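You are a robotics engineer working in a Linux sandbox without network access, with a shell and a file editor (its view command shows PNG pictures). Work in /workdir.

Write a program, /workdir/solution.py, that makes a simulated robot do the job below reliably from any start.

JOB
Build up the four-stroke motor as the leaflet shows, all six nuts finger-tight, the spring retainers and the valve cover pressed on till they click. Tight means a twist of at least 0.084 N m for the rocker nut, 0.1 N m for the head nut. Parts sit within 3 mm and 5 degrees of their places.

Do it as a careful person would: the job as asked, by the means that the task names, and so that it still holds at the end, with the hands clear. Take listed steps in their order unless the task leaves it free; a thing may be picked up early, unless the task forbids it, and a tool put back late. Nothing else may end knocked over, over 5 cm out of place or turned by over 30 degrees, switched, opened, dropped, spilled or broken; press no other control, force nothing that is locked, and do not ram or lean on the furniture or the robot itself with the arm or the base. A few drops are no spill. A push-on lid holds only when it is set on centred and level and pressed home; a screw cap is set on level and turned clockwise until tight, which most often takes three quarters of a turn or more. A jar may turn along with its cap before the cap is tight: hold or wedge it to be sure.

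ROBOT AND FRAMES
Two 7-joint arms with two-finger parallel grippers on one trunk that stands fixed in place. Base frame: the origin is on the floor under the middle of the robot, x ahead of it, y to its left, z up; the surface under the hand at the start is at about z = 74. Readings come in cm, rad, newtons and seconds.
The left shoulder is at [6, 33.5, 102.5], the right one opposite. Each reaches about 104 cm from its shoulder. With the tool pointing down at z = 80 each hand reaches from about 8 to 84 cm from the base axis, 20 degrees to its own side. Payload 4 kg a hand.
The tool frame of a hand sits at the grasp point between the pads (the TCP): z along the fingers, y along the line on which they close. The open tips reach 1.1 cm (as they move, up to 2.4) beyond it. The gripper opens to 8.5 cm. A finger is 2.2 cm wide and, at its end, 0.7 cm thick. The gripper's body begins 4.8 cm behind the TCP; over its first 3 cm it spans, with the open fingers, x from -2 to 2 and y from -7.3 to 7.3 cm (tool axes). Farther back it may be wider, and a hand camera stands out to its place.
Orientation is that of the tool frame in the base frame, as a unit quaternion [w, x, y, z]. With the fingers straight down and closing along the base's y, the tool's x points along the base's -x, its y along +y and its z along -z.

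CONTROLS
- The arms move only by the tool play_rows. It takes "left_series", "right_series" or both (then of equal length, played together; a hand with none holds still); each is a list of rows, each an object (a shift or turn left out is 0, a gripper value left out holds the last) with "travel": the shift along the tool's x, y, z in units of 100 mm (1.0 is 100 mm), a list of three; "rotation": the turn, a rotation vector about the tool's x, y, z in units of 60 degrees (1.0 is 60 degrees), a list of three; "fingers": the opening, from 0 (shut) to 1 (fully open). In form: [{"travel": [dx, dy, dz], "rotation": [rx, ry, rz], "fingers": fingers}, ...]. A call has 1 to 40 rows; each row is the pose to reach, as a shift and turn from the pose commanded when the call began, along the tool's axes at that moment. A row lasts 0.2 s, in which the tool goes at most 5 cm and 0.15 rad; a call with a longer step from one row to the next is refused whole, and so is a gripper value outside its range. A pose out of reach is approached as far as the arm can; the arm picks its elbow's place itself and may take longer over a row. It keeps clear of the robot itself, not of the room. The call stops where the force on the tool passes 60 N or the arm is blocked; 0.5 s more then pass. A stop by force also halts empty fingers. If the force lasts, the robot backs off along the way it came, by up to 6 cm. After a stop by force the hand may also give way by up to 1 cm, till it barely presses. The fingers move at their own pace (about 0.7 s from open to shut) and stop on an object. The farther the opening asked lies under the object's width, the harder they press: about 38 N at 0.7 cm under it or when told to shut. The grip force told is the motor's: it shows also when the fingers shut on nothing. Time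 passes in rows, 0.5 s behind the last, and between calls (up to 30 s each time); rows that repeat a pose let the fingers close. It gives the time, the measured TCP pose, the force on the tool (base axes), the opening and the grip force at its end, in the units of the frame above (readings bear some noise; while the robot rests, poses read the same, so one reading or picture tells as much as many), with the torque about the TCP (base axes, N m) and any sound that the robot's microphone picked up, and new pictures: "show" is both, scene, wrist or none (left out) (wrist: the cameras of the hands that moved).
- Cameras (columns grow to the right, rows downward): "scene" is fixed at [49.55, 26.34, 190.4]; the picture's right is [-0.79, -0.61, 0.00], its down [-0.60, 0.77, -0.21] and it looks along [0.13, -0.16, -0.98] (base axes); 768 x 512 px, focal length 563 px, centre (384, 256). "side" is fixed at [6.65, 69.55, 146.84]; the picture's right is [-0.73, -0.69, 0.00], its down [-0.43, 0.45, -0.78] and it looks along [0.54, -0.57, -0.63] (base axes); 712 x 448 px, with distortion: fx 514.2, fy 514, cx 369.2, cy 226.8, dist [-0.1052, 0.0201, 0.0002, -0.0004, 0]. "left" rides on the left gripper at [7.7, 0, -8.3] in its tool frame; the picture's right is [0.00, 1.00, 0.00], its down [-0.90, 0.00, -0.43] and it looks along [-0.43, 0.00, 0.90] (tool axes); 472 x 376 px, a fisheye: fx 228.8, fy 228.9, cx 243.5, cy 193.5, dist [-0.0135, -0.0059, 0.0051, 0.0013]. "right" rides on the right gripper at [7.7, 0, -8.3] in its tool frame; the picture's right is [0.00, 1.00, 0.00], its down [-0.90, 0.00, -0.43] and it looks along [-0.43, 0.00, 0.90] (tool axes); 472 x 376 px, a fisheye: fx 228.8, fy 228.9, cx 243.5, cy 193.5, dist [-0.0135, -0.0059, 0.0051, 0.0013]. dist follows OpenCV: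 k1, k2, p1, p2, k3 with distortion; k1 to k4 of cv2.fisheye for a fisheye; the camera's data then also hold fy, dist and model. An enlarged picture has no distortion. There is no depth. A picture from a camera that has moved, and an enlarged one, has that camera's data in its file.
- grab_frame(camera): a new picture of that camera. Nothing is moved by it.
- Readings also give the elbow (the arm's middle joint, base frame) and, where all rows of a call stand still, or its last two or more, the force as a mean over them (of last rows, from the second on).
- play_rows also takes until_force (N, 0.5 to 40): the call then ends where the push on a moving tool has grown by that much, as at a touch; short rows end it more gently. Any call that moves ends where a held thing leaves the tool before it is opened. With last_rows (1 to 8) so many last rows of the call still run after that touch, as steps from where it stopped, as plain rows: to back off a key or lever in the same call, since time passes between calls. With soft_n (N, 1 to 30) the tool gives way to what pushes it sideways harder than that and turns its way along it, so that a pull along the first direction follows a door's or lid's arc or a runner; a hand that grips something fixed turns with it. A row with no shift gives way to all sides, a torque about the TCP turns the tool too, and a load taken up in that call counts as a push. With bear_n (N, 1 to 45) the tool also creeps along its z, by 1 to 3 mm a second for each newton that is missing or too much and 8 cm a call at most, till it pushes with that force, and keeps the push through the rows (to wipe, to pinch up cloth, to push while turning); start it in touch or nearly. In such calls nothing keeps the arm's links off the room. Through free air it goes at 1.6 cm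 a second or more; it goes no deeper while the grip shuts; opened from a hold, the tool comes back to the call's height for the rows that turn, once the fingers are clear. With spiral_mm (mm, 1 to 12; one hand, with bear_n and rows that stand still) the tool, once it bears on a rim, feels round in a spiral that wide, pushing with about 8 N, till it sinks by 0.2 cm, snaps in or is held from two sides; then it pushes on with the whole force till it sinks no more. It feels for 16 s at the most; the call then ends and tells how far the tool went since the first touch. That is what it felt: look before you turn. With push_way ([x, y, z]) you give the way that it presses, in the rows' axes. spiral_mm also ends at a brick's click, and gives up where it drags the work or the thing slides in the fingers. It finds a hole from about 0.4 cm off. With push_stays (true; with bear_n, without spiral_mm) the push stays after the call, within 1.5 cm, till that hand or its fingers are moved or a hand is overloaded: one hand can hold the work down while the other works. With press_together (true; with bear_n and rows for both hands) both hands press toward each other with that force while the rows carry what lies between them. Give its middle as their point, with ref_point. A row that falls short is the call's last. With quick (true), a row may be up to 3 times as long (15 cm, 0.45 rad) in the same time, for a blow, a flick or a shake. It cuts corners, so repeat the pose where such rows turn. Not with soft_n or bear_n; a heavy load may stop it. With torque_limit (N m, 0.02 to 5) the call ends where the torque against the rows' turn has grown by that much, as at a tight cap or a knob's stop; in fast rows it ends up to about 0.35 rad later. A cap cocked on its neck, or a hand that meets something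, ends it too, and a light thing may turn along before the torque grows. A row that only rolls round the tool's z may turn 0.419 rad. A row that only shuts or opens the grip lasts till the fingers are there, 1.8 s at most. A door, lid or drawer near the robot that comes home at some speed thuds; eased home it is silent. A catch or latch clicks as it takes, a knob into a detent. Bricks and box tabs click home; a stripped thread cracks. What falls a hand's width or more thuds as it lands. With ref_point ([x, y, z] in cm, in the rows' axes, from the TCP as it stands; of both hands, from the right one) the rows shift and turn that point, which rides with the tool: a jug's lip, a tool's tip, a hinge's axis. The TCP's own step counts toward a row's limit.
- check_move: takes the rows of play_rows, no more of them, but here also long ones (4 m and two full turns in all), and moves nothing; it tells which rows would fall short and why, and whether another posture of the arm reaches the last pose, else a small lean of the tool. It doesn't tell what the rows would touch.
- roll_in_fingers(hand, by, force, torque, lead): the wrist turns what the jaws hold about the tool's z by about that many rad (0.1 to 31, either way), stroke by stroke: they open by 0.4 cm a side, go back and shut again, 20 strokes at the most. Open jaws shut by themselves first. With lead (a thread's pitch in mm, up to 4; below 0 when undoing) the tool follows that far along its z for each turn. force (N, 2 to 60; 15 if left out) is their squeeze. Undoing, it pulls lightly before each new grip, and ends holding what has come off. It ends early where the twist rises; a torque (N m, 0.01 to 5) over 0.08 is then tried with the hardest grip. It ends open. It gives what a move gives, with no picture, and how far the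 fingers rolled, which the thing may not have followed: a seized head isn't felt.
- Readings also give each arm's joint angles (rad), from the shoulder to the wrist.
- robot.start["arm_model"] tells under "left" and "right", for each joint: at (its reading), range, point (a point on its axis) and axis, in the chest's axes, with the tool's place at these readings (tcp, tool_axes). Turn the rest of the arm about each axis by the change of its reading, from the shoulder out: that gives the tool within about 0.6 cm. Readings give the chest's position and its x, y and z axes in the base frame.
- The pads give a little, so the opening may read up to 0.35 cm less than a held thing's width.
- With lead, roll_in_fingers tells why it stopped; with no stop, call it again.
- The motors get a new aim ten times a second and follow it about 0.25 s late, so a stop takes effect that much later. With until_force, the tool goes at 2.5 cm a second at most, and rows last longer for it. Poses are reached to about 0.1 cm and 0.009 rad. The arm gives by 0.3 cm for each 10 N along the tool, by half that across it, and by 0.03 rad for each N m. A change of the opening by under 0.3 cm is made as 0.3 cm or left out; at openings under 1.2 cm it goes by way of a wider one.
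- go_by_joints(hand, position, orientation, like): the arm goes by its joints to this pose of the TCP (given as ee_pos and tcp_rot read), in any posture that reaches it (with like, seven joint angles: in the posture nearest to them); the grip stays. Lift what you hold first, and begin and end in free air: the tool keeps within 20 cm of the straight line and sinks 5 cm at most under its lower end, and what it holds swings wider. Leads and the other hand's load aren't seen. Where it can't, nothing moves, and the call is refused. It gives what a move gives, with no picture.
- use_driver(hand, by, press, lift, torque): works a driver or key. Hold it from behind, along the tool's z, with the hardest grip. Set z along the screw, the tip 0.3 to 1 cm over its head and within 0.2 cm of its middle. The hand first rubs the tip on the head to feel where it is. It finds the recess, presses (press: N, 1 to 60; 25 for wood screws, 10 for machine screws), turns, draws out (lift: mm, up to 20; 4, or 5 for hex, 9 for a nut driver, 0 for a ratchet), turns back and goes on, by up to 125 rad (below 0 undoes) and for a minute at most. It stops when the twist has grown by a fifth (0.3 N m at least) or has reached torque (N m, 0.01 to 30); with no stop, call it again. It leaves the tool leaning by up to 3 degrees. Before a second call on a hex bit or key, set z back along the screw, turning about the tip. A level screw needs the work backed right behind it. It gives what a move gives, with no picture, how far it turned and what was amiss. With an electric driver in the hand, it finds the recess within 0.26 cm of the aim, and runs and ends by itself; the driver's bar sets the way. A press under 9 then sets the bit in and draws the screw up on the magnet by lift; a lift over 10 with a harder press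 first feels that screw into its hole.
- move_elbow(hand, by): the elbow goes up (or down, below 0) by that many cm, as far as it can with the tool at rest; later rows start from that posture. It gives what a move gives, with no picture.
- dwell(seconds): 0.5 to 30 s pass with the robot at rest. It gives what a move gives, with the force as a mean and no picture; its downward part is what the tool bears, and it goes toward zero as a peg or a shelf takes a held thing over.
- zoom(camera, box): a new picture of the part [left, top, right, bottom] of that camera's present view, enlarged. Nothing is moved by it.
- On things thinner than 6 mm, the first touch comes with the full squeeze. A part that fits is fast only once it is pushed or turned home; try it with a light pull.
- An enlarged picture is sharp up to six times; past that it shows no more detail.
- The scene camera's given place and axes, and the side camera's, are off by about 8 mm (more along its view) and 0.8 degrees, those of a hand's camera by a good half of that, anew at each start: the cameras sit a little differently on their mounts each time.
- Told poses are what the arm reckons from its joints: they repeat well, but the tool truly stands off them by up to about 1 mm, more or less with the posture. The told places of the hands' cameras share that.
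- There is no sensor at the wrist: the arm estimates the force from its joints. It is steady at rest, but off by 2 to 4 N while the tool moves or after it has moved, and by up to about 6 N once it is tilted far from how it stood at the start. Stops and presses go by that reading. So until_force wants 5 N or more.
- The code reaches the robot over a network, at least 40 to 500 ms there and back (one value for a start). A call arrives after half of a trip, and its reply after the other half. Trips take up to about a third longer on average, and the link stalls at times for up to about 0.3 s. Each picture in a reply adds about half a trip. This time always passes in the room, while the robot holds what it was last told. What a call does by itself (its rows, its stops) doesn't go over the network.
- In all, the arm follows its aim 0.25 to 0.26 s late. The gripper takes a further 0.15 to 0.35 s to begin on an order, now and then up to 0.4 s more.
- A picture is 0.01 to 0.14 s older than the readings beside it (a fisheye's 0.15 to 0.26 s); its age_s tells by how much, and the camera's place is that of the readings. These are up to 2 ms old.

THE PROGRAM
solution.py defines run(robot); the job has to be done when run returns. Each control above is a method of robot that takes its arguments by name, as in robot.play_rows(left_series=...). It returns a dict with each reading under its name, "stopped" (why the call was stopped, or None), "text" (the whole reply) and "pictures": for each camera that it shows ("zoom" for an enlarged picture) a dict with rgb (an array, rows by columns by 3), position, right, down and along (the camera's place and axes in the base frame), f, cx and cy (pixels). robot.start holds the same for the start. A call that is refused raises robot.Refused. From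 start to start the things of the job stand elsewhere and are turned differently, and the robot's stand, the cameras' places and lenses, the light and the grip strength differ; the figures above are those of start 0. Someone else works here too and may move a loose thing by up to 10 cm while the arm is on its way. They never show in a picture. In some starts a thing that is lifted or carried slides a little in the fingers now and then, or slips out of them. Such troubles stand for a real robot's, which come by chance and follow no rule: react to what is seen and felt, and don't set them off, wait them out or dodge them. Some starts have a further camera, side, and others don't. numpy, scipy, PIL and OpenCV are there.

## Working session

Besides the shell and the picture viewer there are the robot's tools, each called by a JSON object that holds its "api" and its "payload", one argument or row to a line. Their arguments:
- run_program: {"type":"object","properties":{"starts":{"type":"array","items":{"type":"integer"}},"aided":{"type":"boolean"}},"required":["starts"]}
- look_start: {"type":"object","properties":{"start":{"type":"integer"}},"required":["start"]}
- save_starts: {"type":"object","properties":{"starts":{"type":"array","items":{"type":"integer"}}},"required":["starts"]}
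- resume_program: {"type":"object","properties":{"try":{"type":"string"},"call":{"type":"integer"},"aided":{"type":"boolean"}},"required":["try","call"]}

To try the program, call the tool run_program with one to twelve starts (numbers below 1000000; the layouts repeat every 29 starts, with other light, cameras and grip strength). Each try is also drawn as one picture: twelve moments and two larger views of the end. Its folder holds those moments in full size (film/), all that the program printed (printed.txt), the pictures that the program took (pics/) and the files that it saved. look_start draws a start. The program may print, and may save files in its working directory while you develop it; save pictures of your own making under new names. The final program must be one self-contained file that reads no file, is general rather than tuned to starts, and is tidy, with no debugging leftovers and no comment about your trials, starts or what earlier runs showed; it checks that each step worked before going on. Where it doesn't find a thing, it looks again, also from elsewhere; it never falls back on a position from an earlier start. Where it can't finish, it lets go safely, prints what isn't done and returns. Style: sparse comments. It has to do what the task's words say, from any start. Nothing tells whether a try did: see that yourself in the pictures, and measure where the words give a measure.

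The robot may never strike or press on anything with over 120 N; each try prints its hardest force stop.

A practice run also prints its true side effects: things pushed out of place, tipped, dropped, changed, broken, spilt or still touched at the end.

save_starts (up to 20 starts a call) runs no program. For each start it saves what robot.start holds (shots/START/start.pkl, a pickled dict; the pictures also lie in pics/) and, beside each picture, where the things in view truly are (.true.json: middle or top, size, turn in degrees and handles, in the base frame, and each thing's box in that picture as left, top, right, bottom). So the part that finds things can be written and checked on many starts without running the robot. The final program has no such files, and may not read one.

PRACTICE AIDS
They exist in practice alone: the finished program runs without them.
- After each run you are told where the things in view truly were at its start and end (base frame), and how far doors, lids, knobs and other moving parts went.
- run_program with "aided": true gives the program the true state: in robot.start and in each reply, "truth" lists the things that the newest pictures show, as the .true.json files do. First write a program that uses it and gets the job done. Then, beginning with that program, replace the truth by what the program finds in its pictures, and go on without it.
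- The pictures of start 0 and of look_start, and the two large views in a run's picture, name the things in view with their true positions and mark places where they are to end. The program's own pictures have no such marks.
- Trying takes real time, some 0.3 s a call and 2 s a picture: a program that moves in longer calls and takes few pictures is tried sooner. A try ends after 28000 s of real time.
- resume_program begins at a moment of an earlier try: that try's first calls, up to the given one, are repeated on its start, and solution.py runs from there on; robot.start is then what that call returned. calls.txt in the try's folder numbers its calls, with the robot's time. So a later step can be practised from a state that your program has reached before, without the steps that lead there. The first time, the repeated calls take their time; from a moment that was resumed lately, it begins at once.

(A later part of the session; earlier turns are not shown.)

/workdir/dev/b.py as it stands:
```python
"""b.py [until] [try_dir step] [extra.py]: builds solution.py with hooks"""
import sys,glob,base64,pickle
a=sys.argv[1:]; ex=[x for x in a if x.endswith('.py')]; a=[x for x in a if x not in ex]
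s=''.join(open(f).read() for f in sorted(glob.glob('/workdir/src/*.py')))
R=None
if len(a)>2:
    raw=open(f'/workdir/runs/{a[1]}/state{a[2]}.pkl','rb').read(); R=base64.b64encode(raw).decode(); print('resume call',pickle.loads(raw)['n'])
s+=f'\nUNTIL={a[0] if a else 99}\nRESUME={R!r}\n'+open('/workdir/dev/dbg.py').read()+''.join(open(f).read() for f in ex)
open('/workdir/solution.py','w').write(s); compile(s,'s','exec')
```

View /workdir/v/a.png

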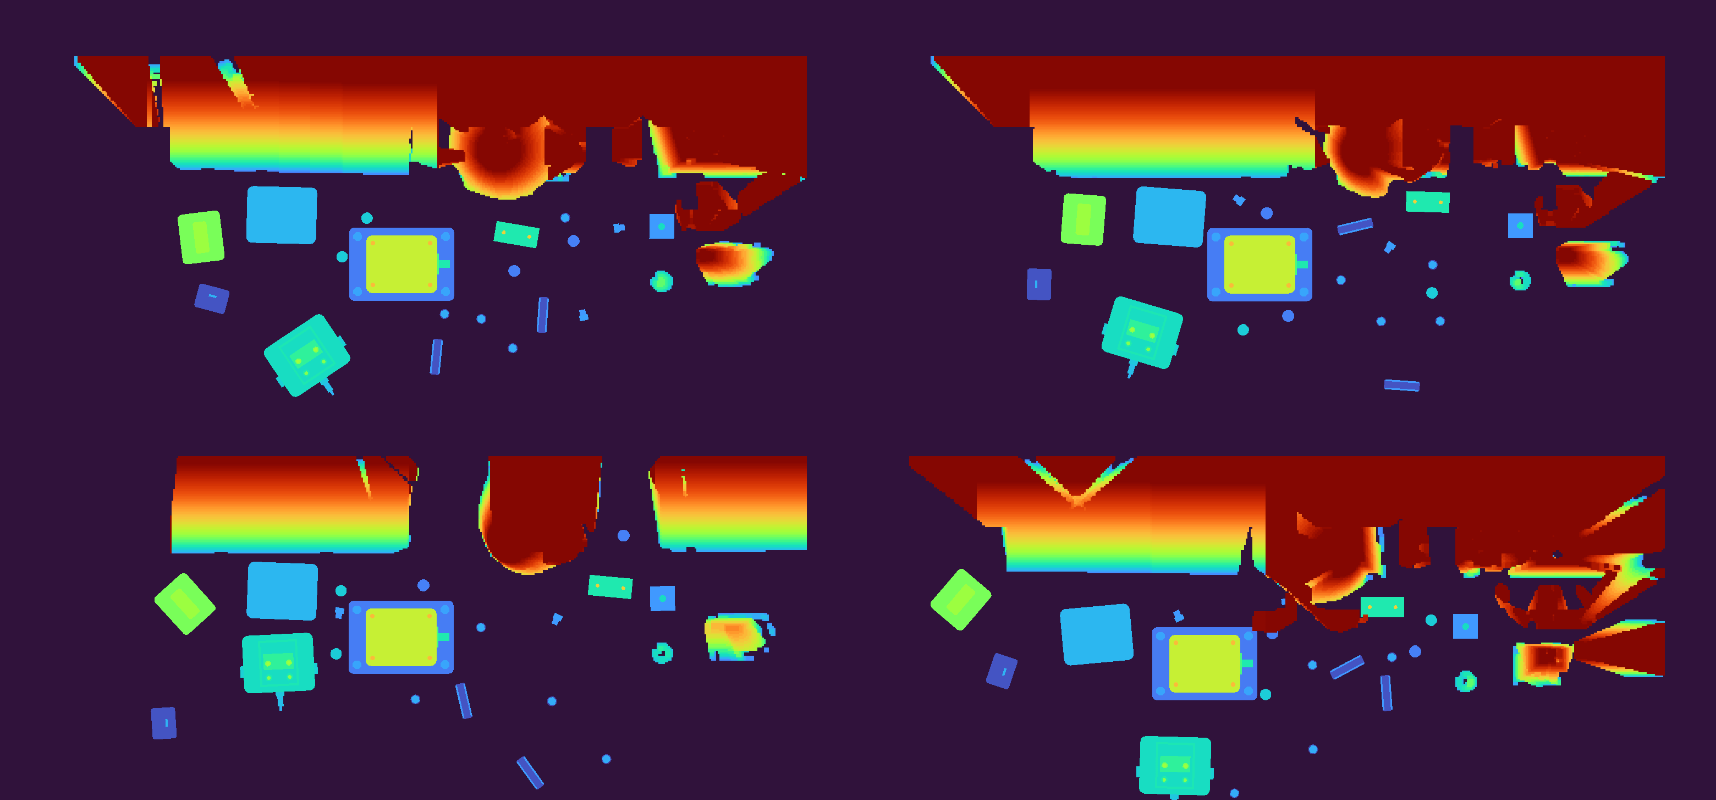

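```bash
cd /workdir; python dev/b.py 2
```

```text
(no output)
```

{"api": "run_program", "payload": {
  "starts": [1,2,3,4,5,6,7,8,9,10,11,16]
}}

```text
start 1: the program ran to its end; ended at 556 s after 221 calls; force stops 0; side effects: none; picture: runs/028_start1/film.png
truly, at the start (base frame, cm): head gasket middle [72.7, 15.9, 75.7], turned -89.0 degrees; cylinder head middle [43.8, 5.8, 77.7], turned -85.0 degrees; guide plate middle [61.3, 14.7, 74.8], turned 4.0 degrees; push rod middle [67.6, -21.6, 80.1], turned -76.0 degrees; blue valve spring middle [57.0, -33.4, 75.2], turned -12.0 degrees; rocker arm middle [78.0, -10.4, 74.6], turned -17.0 degrees; push rod middle [68.7, -26.4, 80.1], turned -76.0 degrees; blue valve spring middle [76.5, -27.8, 75.2], turned -50.0 degrees; rocker arm middle [64.1, -15.5, 74.6], turned 109.0 degrees; head nut middle [50.2, -38.1, 74.8], turned -43.0 degrees; head nut middle [77.2, -22.3, 74.8], turned 7.0 degrees; head nut middle [75.5, 5.7, 74.8], turned 55.0 degrees; head nut middle [53.5, -26.8, 74.8], turned 66.0 degrees; spring retainer middle [62.2, 7.6, 74.4], turned 2.0 degrees; spring retainer middle [75.0, -1.4, 74.4], turned -77.0 degrees; rocker nut middle [55.3, 5.5, 74.6], turned 104.0 degrees
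truly, at the end (base frame, cm): head gasket middle [66.9, -3.0, 83.3], turned -90.0 degrees; cylinder head middle [65.2, -3.0, 87.1], turned -90.0 degrees; guide plate middle [61.3, 14.7, 74.8], turned 4.0 degrees; push rod middle [67.6, -21.6, 80.1], turned -76.0 degrees; blue valve spring middle [57.0, -33.4, 75.2], turned -12.0 degrees; rocker arm middle [78.0, -10.4, 74.6], turned -17.0 degrees; push rod middle [68.7, -26.4, 80.1], turned -76.0 degrees; blue valve spring middle [76.5, -27.8, 75.2], turned -50.0 degrees; rocker arm middle [64.1, -15.5, 74.6], turned 109.0 degrees; head nut middle [50.2, -38.1, 74.8], turned -43.0 degrees; head nut middle [77.2, -22.3, 74.8], turned 7.0 degrees; head nut middle [75.5, 5.7, 74.8], turned 55.0 degrees; head nut middle [53.5, -26.8, 74.8], turned 66.0 degrees; spring retainer middle [62.2, 7.6, 74.4], turned 2.0 degrees; spring retainer middle [75.0, -1.4, 74.4], turned -77.0 degrees; rocker nut middle [55.3, 5.5, 74.6], turned 104.0 degrees

start 2: the simulator could not run this start; take another

start 3: the program ran to its end; ended at 490 s after 180 calls; force stops 0; side effects: none; picture: runs/028_start3/film.png
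truly, at the start (base frame, cm): head gasket middle [75.7, 31.2, 75.7], turned -88.0 degrees; cylinder head middle [54.7, 34.0, 77.7], turned -103.0 degrees; guide plate middle [54.8, 49.3, 74.8], turned 152.0 degrees; push rod middle [71.5, -16.4, 80.1], turned -87.0 degrees; blue valve spring middle [56.9, -2.0, 75.2], turned 33.0 degrees; rocker arm middle [70.3, -28.6, 74.6], turned 92.0 degrees; push rod middle [71.7, -21.3, 80.1], turned -87.0 degrees; blue valve spring middle [61.6, -2.5, 75.2], turned 164.0 degrees; rocker arm middle [72.5, -3.6, 74.6], turned 116.0 degrees; head nut middle [64.3, 22.9, 74.8], turned -59.0 degrees; head nut middle [53.2, -9.7, 74.8], turned -15.0 degrees; head nut middle [64.4, -14.0, 74.8], turned 127.0 degrees; head nut middle [69.8, 1.6, 74.8], turned -113.0 degrees; spring retainer middle [57.8, 8.6, 74.4], turned -53.0 degrees; spring retainer middle [74.5, 1.9, 74.4], turned 122.0 degrees; rocker nut middle [66.6, -19.1, 74.6], turned -57.0 degrees
truly, at the end (base frame, cm): head gasket middle [67.1, 12.0, 83.3], turned -90.0 degrees; cylinder head middle [65.4, 12.0, 87.1], turned -90.0 degrees; guide plate middle [54.8, 49.3, 74.8], turned 152.0 degrees; push rod middle [71.5, -16.4, 80.1], turned -87.0 degrees; blue valve spring middle [56.9, -2.0, 75.2], turned 33.0 degrees; rocker arm middle [70.3, -28.6, 74.6], turned 92.0 degrees; push rod middle [71.7, -21.3, 80.1], turned -87.0 degrees; blue valve spring middle [61.6, -2.5, 75.2], turned 164.0 degrees; rocker arm middle [72.5, -3.6, 74.6], turned 116.0 degrees; head nut middle [64.3, 22.9, 74.8], turned -59.0 degrees; head nut middle [53.2, -9.7, 74.8], turned -15.0 degrees; head nut middle [64.4, -14.0, 74.8], turned 127.0 degrees; head nut middle [69.8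, 1.6, 74.8], turned -113.0 degrees; spring retainer middle [57.8, 8.6, 74.4], turned -53.0 degrees; spring retainer middle [74.5, 1.9, 74.4], turned 122.0 degrees; rocker nut middle [66.6, -19.1, 74.6], turned -57.0 degrees

start 4: the simulator could not run this start; take another

start 5: the program ran to its end; ended at 358 s after 183 calls; force stops 0; side effects: none; picture: runs/028_start5/film.png
truly, at the start (base frame, cm): head gasket middle [69.2, 22.3, 75.7], turned -83.0 degrees; cylinder head middle [52.3, 24.5, 77.7], turned 58.0 degrees; guide plate middle [67.2, 47.9, 74.8], turned -146.0 degrees; push rod middle [68.8, -26.2, 80.1], turned -88.0 degrees; blue valve spring middle [64.2, -8.6, 75.2], turned 0.0 degrees; rocker arm middle [60.3, -23.3, 74.6], turned 91.0 degrees; push rod middle [68.9, -31.2, 80.1], turned -88.0 degrees; blue valve spring middle [44.0, 10.3, 75.2], turned -167.0 degrees; rocker arm middle [63.8, -29.5, 74.6], turned -167.0 degrees; head nut middle [43.6, -32.4, 74.8], turned 157.0 degrees; head nut middle [51.3, -9.3, 74.8], turned 120.0 degrees; head nut middle [71.0, -4.1, 74.8], turned 151.0 degrees; head nut middle [40.5, -7.5, 74.8], turned -5.0 degrees; spring retainer middle [49.1, 3.2, 74.4], turned -52.0 degrees; spring retainer middle [46.2, -9.9, 74.4], turned 73.0 degrees; rocker nut middle [50.3, -28.4, 74.6], turned -134.0 degrees
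truly, at the end (base frame, cm): head gasket middle [61.9, 1.9, 83.3], turned -90.0 degrees; cylinder head middle [60.2, 1.9, 87.1], turned -90.0 degrees; guide plate middle [67.2, 47.9, 74.8], turned -146.0 degrees; push rod middle [68.8, -26.2, 80.1], turned -88.0 degrees; blue valve spring middle [64.2, -8.6, 75.2], turned 0.0 degrees; rocker arm middle [60.3, -23.3, 74.6], turned 91.0 degrees; push rod middle [68.9, -31.2, 80.1], turned -88.0 degrees; blue valve spring middle [44.0, 10.3, 75.2], turned -167.0 degrees; rocker arm middle [63.8, -29.5, 74.6], turned -167.0 degrees; head nut middle [43.6, -32.4, 74.8], turned 157.0 degrees; head nut middle [51.3, -9.3, 74.8], turned 120.0 degrees; head nut middle [71.0, -4.1, 74.8], turned 151.0 degrees; head nut middle [40.5, -7.5, 74.8], turned -5.0 degrees; spring retainer middle [49.1, 3.2, 74.4], turned -52.0 degrees; spring retainer middle [46.2, -9.9, 74.4], turned 73.0 degrees; rocker nut middle [50.3, -28.4, 74.6], turned -134.0 degrees

start 6: the program ran to its end; ended at 475 s after 178 calls; force stops 0; side effects: none; picture: runs/028_start6/film.png
truly, at the start (base frame, cm): head gasket middle [66.7, 20.4, 75.7], turned -89.0 degrees; cylinder head middle [42.1, 31.1, 77.7], turned -48.0 degrees; guide plate middle [58.1, 38.9, 74.8], turned -59.0 degrees; push rod middle [66.2, -16.7, 80.1], turned -120.0 degrees; blue valve spring middle [52.2, 5.8, 75.2], turned -150.0 degrees; rocker arm middle [44.5, -21.5, 74.6], turned -35.0 degrees; push rod middle [63.6, -20.9, 80.1], turned -120.0 degrees; blue valve spring middle [64.1, -11.7, 75.2], turned -25.0 degrees; rocker arm middle [50.2, -1.7, 74.6], turned 50.0 degrees; head nut middle [51.8, -9.5, 74.8], turned 132.0 degrees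; head nut middle [58.5, -11.8, 74.8], turned 38.0 degrees; head nut middle [74.0, -2.5, 74.8], turned 150.0 degrees; head nut middle [51.9, -19.2, 74.8], turned -50.0 degrees; spring retainer middle [76.7, -8.8, 74.4], turned -132.0 degrees; spring retainer middle [58.9, 15.6, 74.4], turned -176.0 degrees; rocker nut middle [46.5, -35.9, 74.6], turned 73.0 degrees
truly, at the end (base frame, cm): head gasket middle [62.0, 2.0, 83.3], turned -90.0 degrees; cylinder head middle [60.3, 2.0, 87.1], turned -90.0 degrees; guide plate middle [58.1, 38.9, 74.8], turned -59.0 degrees; push rod middle [66.2, -16.7, 80.1], turned -120.0 degrees; blue valve spring middle [52.2, 5.8, 75.2], turned -150.0 degrees; rocker arm middle [44.5, -21.5, 74.6], turned -35.0 degrees; push rod middle [63.6, -20.9, 80.1], turned -120.0 degrees; blue valve spring middle [64.1, -11.7, 75.2], turned -25.0 degrees; rocker arm middle [50.2, -1.7, 74.6], turned 50.0 degrees; head nut middle [51.8, -9.5, 74.8], turned 132.0 degrees; head nut middle [58.5, -11.8, 74.8], turned 38.0 degrees; head nut middle [74.0, -2.5, 74.8], turned 150.0 degrees; head nut middle [51.9, -19.2, 74.8], turned -50.0 degrees; spring retainer middle [76.7, -8.8, 74.4], turned -132.0 degrees; spring retainer middle [58.9, 15.6, 74.4], turned -176.0 degrees; rocker nut middle [46.5, -35.9, 74.6], turned 73.0 degrees

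start 7: the program did not end by itself; ended at 148 s after 133 calls; force stops 0; side effects: none; picture: runs/028_start7/film.png
truly, at the start (base frame, cm): head gasket middle [71.3, 31.4, 75.7], turned -86.0 degrees; cylinder head middle [48.8, 29.7, 77.7], turned 82.0 degrees; guide plate middle [51.9, 15.1, 74.8], turned 126.0 degrees; push rod middle [71.9, -22.4, 80.1], turned -115.0 degrees; blue valve spring middle [55.7, -8.4, 75.2], turned -49.0 degrees; rocker arm middle [65.1, -12.7, 74.6], turned 36.0 degrees; push rod middle [69.8, -26.8, 80.1], turned -115.0 degrees; blue valve spring middle [72.5, 3.9, 75.2], turned -134.0 degrees; rocker arm middle [39.7, -17.5, 74.6], turned 140.0 degrees; head nut middle [50.2, 4.8, 74.8], turned -127.0 degrees; head nut middle [62.6, -19.3, 74.8], turned 140.0 degrees; head nut middle [33.6, -5.4, 74.8], turned 164.0 degrees; head nut middle [50.5, -2.8, 74.8], turned -77.0 degrees; spring retainer middle [44.9, 0.8, 74.4], turned -126.0 degrees; spring retainer middle [57.0, -23.1, 74.4], turned -130.0 degrees; rocker nut middle [70.1, 14.4, 74.6], turned 74.0 degrees
truly, at the end (base frame, cm): head gasket middle [71.3, 31.4, 75.7], turned -86.0 degrees; cylinder head middle [48.8, 29.7, 77.7], turned 82.0 degrees; guide plate middle [51.9, 15.1, 74.8], turned 126.0 degrees; push rod middle [71.9, -22.4, 80.1], turned -115.0 degrees; blue valve spring middle [55.7, -8.4, 75.2], turned -49.0 degrees; rocker arm middle [65.1, -12.7, 74.6], turned 36.0 degrees; push rod middle [69.8, -26.8, 80.1], turned -115.0 degrees; blue valve spring middle [72.5, 3.9, 75.2], turned -134.0 degrees; rocker arm middle [39.7, -17.5, 74.6], turned 140.0 degrees; head nut middle [50.2, 4.8, 74.8], turned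 -127.0 degrees; head nut middle [62.6, -19.3, 74.8], turned 140.0 degrees; head nut middle [33.6, -5.4, 74.8], turned 164.0 degrees; head nut middle [50.5, -2.8, 74.8], turned -77.0 degrees; spring retainer middle [44.9, 0.8, 74.4], turned -126.0 degrees; spring retainer middle [57.0, -23.1, 74.4], turned -130.0 degrees; rocker nut middle [70.1, 14.4, 74.6], turned 74.0 degrees

start 8: the program ran to its end; ended at 372 s after 180 calls; force stops 0; side effects: none; picture: runs/028_start8/film.png
truly, at the start (base frame, cm): head gasket middle [65.3, 23.7, 75.7], turned -97.0 degrees; cylinder head middle [35.1, 23.2, 77.7], turned -38.0 degrees; guide plate middle [49.6, 38.9, 74.8], turned 140.0 degrees; push rod middle [65.8, -16.3, 80.1], turned -89.0 degrees; blue valve spring middle [45.7, 2.9, 75.2], turned -124.0 degrees; rocker arm middle [52.7, -26.0, 74.6], turned 110.0 degrees; push rod middle [65.8, -21.2, 80.1], turned -89.0 degrees; blue valve spring middle [71.4, -17.9, 75.2], turned -47.0 degrees; rocker arm middle [45.6, -18.0, 74.6], turned 14.0 degrees; head nut middle [56.9, -10.1, 74.8], turned 83.0 degrees; head nut middle [52.0, 7.9, 74.8], turned -130.0 degrees; head nut middle [50.0, -9.5, 74.8], turned 3.0 degrees; head nut middle [76.9, -2.6, 74.8], turned -39.0 degrees; spring retainer middle [64.3, -5.6, 74.4], turned 35.0 degrees; spring retainer middle [71.3, -7.9, 74.4], turned 18.0 degrees; rocker nut middle [60.0, -24.8, 74.6], turned 132.0 degrees
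truly, at the end (base frame, cm): head gasket middle [62.1, 6.9, 83.3], turned -90.0 degrees; cylinder head middle [60.2, 6.9, 87.1], turned -90.0 degrees; guide plate middle [49.6, 38.9, 74.8], turned 140.0 degrees; push rod middle [65.8, -16.3, 80.1], turned -89.0 degrees; blue valve spring middle [45.7, 2.9, 75.2], turned -124.0 degrees; rocker arm middle [52.7, -26.0, 74.6], turned 110.0 degrees; push rod middle [65.8, -21.2, 80.1], turned -89.0 degrees; blue valve spring middle [71.4, -17.9, 75.2], turned -47.0 degrees; rocker arm middle [45.6, -18.0, 74.6], turned 14.0 degrees; head nut middle [56.9, -10.1, 74.8], turned 83.0 degrees; head nut middle [52.0, 7.9, 74.8], turned -130.0 degrees; head nut middle [50.0, -9.5, 74.8], turned 3.0 degrees; head nut middle [76.9, -2.6, 74.8], turned -39.0 degrees; spring retainer middle [64.3, -5.6, 74.4], turned 35.0 degrees; spring retainer middle [71.3, -7.9, 74.4], turned 18.0 degrees; rocker nut middle [60.0, -24.8, 74.6], turned 132.0 degrees

start 9: the simulator could not run this start; take another

start 10: the simulator could not run this start; take another

start 11: the simulator could not run this start; take another

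start 16: the program did not end by itself; ended at 106 s after 131 calls; force stops 0; side effects: none; picture: runs/028_start16/film.png
truly, at the start (base frame, cm): head gasket middle [70.2, 30.7, 75.7], turned -109.0 degrees; cylinder head middle [48.7, -5.3, 77.7], turned -72.0 degrees; guide plate middle [50.6, 38.7, 74.8], turned -26.0 degrees; push rod middle [77.7, -17.7, 80.1], turned -91.0 degrees; blue valve spring middle [73.6, -30.5, 75.2], turned -110.0 degrees; rocker arm middle [69.9, -16.6, 74.6], turned -120.0 degrees; push rod middle [77.5, -22.7, 80.1], turned -91.0 degrees; blue valve spring middle [77.9, 5.9, 75.2], turned -95.0 degrees; rocker arm middle [65.5, -28.3, 74.6], turned 47.0 degrees; head nut middle [52.8, 7.4, 74.8], turned 104.0 degrees; head nut middle [71.7, -2.3, 74.8], turned 66.0 degrees; head nut middle [49.5, -26.1, 74.8], turned 112.0 degrees; head nut middle [73.5, -7.7, 74.8], turned 45.0 degrees; spring retainer middle [75.2, 20.1, 74.4], turned -5.0 degrees; spring retainer middle [66.9, 1.3, 74.4], turned 6.0 degrees; rocker nut middle [74.6, 14.7, 74.6], turned 97.0 degrees
truly, at the end (base frame, cm): head gasket middle [70.2, 30.7, 75.7], turned -109.0 degrees; cylinder head middle [48.7, -5.3, 77.7], turned -72.0 degrees; guide plate middle [50.6, 38.7, 74.8], turned -26.0 degrees; push rod middle [77.7, -17.7, 80.1], turned -91.0 degrees; blue valve spring middle [73.6, -30.5, 75.2], turned -110.0 degrees; rocker arm middle [69.9, -16.6, 74.6], turned -120.0 degrees; push rod middle [77.5, -22.7, 80.1], turned -91.0 degrees; blue valve spring middle [77.9, 5.9, 75.2], turned -95.0 degrees; rocker arm middle [65.5, -28.3, 74.6], turned 47.0 degrees; head nut middle [52.8, 7.4, 74.8], turned 104.0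 degrees; head nut middle [71.7, -2.3, 74.8], turned 66.0 degrees; head nut middle [49.5, -26.1, 74.8], turned 112.0 degrees; head nut middle [73.5, -7.7, 74.8], turned 45.0 degrees; spring retainer middle [75.2, 20.1, 74.4], turned -5.0 degrees; spring retainer middle [66.9, 1.3, 74.4], turned 6.0 degrees; rocker nut middle [74.6, 14.7, 74.6], turned 97.0 degrees
```

```bash
cd /workdir; ls runs | grep ^028; for s in 7 16 2 9; do echo == $s; ls runs/028_start$s 2>/dev/null | tr '\n' ' '; cat runs/028_start$s/printed.txt 2>/dev/null| tail -3 | cut -c1-300; tail -2 runs/028_start$s/log.txt 2>/dev/null| cut -c1-200; done; grep -H -E 'STEP|END' runs/028_start{1,5}/log.txt; free -m; cat /sys/fs/cgroup/memory.max /sys/fs/cgroup/memory.events /sys/fs/cgroup/memory.peak 2>/dev/null; dmesg 2>/dev/null | tail -5; df -h /workdir | tail -1; ps aux --sort=-rss | head -5 | cut -c1-200
```

```text
028_start1
028_start10
028_start11
028_start16
028_start2
028_start3
028_start4
028_start5
028_start6
028_start7
028_start8
028_start9
== 7
calls.txt film film.png log.txt pics printed.txt solution.py state0.pkl survey132.pkl [132 113s] ==== STEP 0 gasket (0, 0) real 397
[132 113s] PLAN gasket [71.27 31.45 75.7 ] q0.92 left final cost 0.8 grip 1 slant 0 0 roll -0.0 -0.4 0.1s
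== 16
calls.txt film film.png log.txt pics printed.txt solution.py [126 104s]    . r 6  g8.5 [ 78.98  -9.95 106.01] e [-0.02  0.05  0.01] F [ 1.5  1.1 -1. ] M-0.12 w 8.51 0.1 q7 -0.5 
[127 105s]    . dwell [ 78.98  -9.96 106.02] e [-0.02  0.04  0.02] 
== 2
log.txt pics printed.txt solution.py [129 206s]    . r 6  g8.5 [ 78.96  -9.97 105.95] e [-0.04  0.03 -0.05] F [-2.1 -0.9  2.5] M0.09 w 8.52 0.1 q7 -0.5 
[130 214s]    . dwell [ 78.97 -10.01 105.95] e [-0.03 -0.01 -0.05] 
== 9
log.txt meta.pkl pics printed.txt solution.py state0.pkl state1.pkl survey134.pkl [160 274s]    . l 17  g8.5 [62.2   7.02 94.11] e [-0.02  0.01  0.02] F [-0.9  0.7 -0.1] M-0.06 w 8.51 0.1 q7 0.9 
[161 293s]    . dwell [62.2   7.04 94.09] e [-0.02  0.03  0.  ] 
runs/028_start1/log.txt:[132 184s] ==== STEP 0 gasket (0, 0) real 797
runs/028_start1/log.txt:[156 404s] ==== STEP 1 head (0, 0) real 1426
runs/028_start1/log.txt:[221 556s] END real 1600
runs/028_start5/log.txt:[134 117s] ==== STEP 0 gasket (0, 0) real 759
runs/028_start5/log.txt:[158 299s] ==== STEP 1 head (0, 0) real 1348
runs/028_start5/log.txt:[183 358s] END real 1423
               total        used        free      shared  buff/cache   available
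Mem:            3984         273        3784          13         101        3711
Swap:              0           0           0
/dev/vda        252G  3.6G   78G   5% /
USER       PID %CPU %MEM    VSZ   RSS TTY      STAT START   TIME COMMAND
root         1  0.4  0.3  66056 13712 ?        S<Ll 14:03   1:35 /process_api --firecracker-init --addr 0.0.0.0:2024 --max-ws-buffer-size 32768 --block-local-connections --log-vsock-port 5002 --contro
agent    27262  0.0  0.1   7112  4232 ?        R    19:31   0:00 ps aux --sort=-rss
agent    27264  0.0  0.0   7696  3460 ?        S    19:31   0:00 cut -c1-200
```

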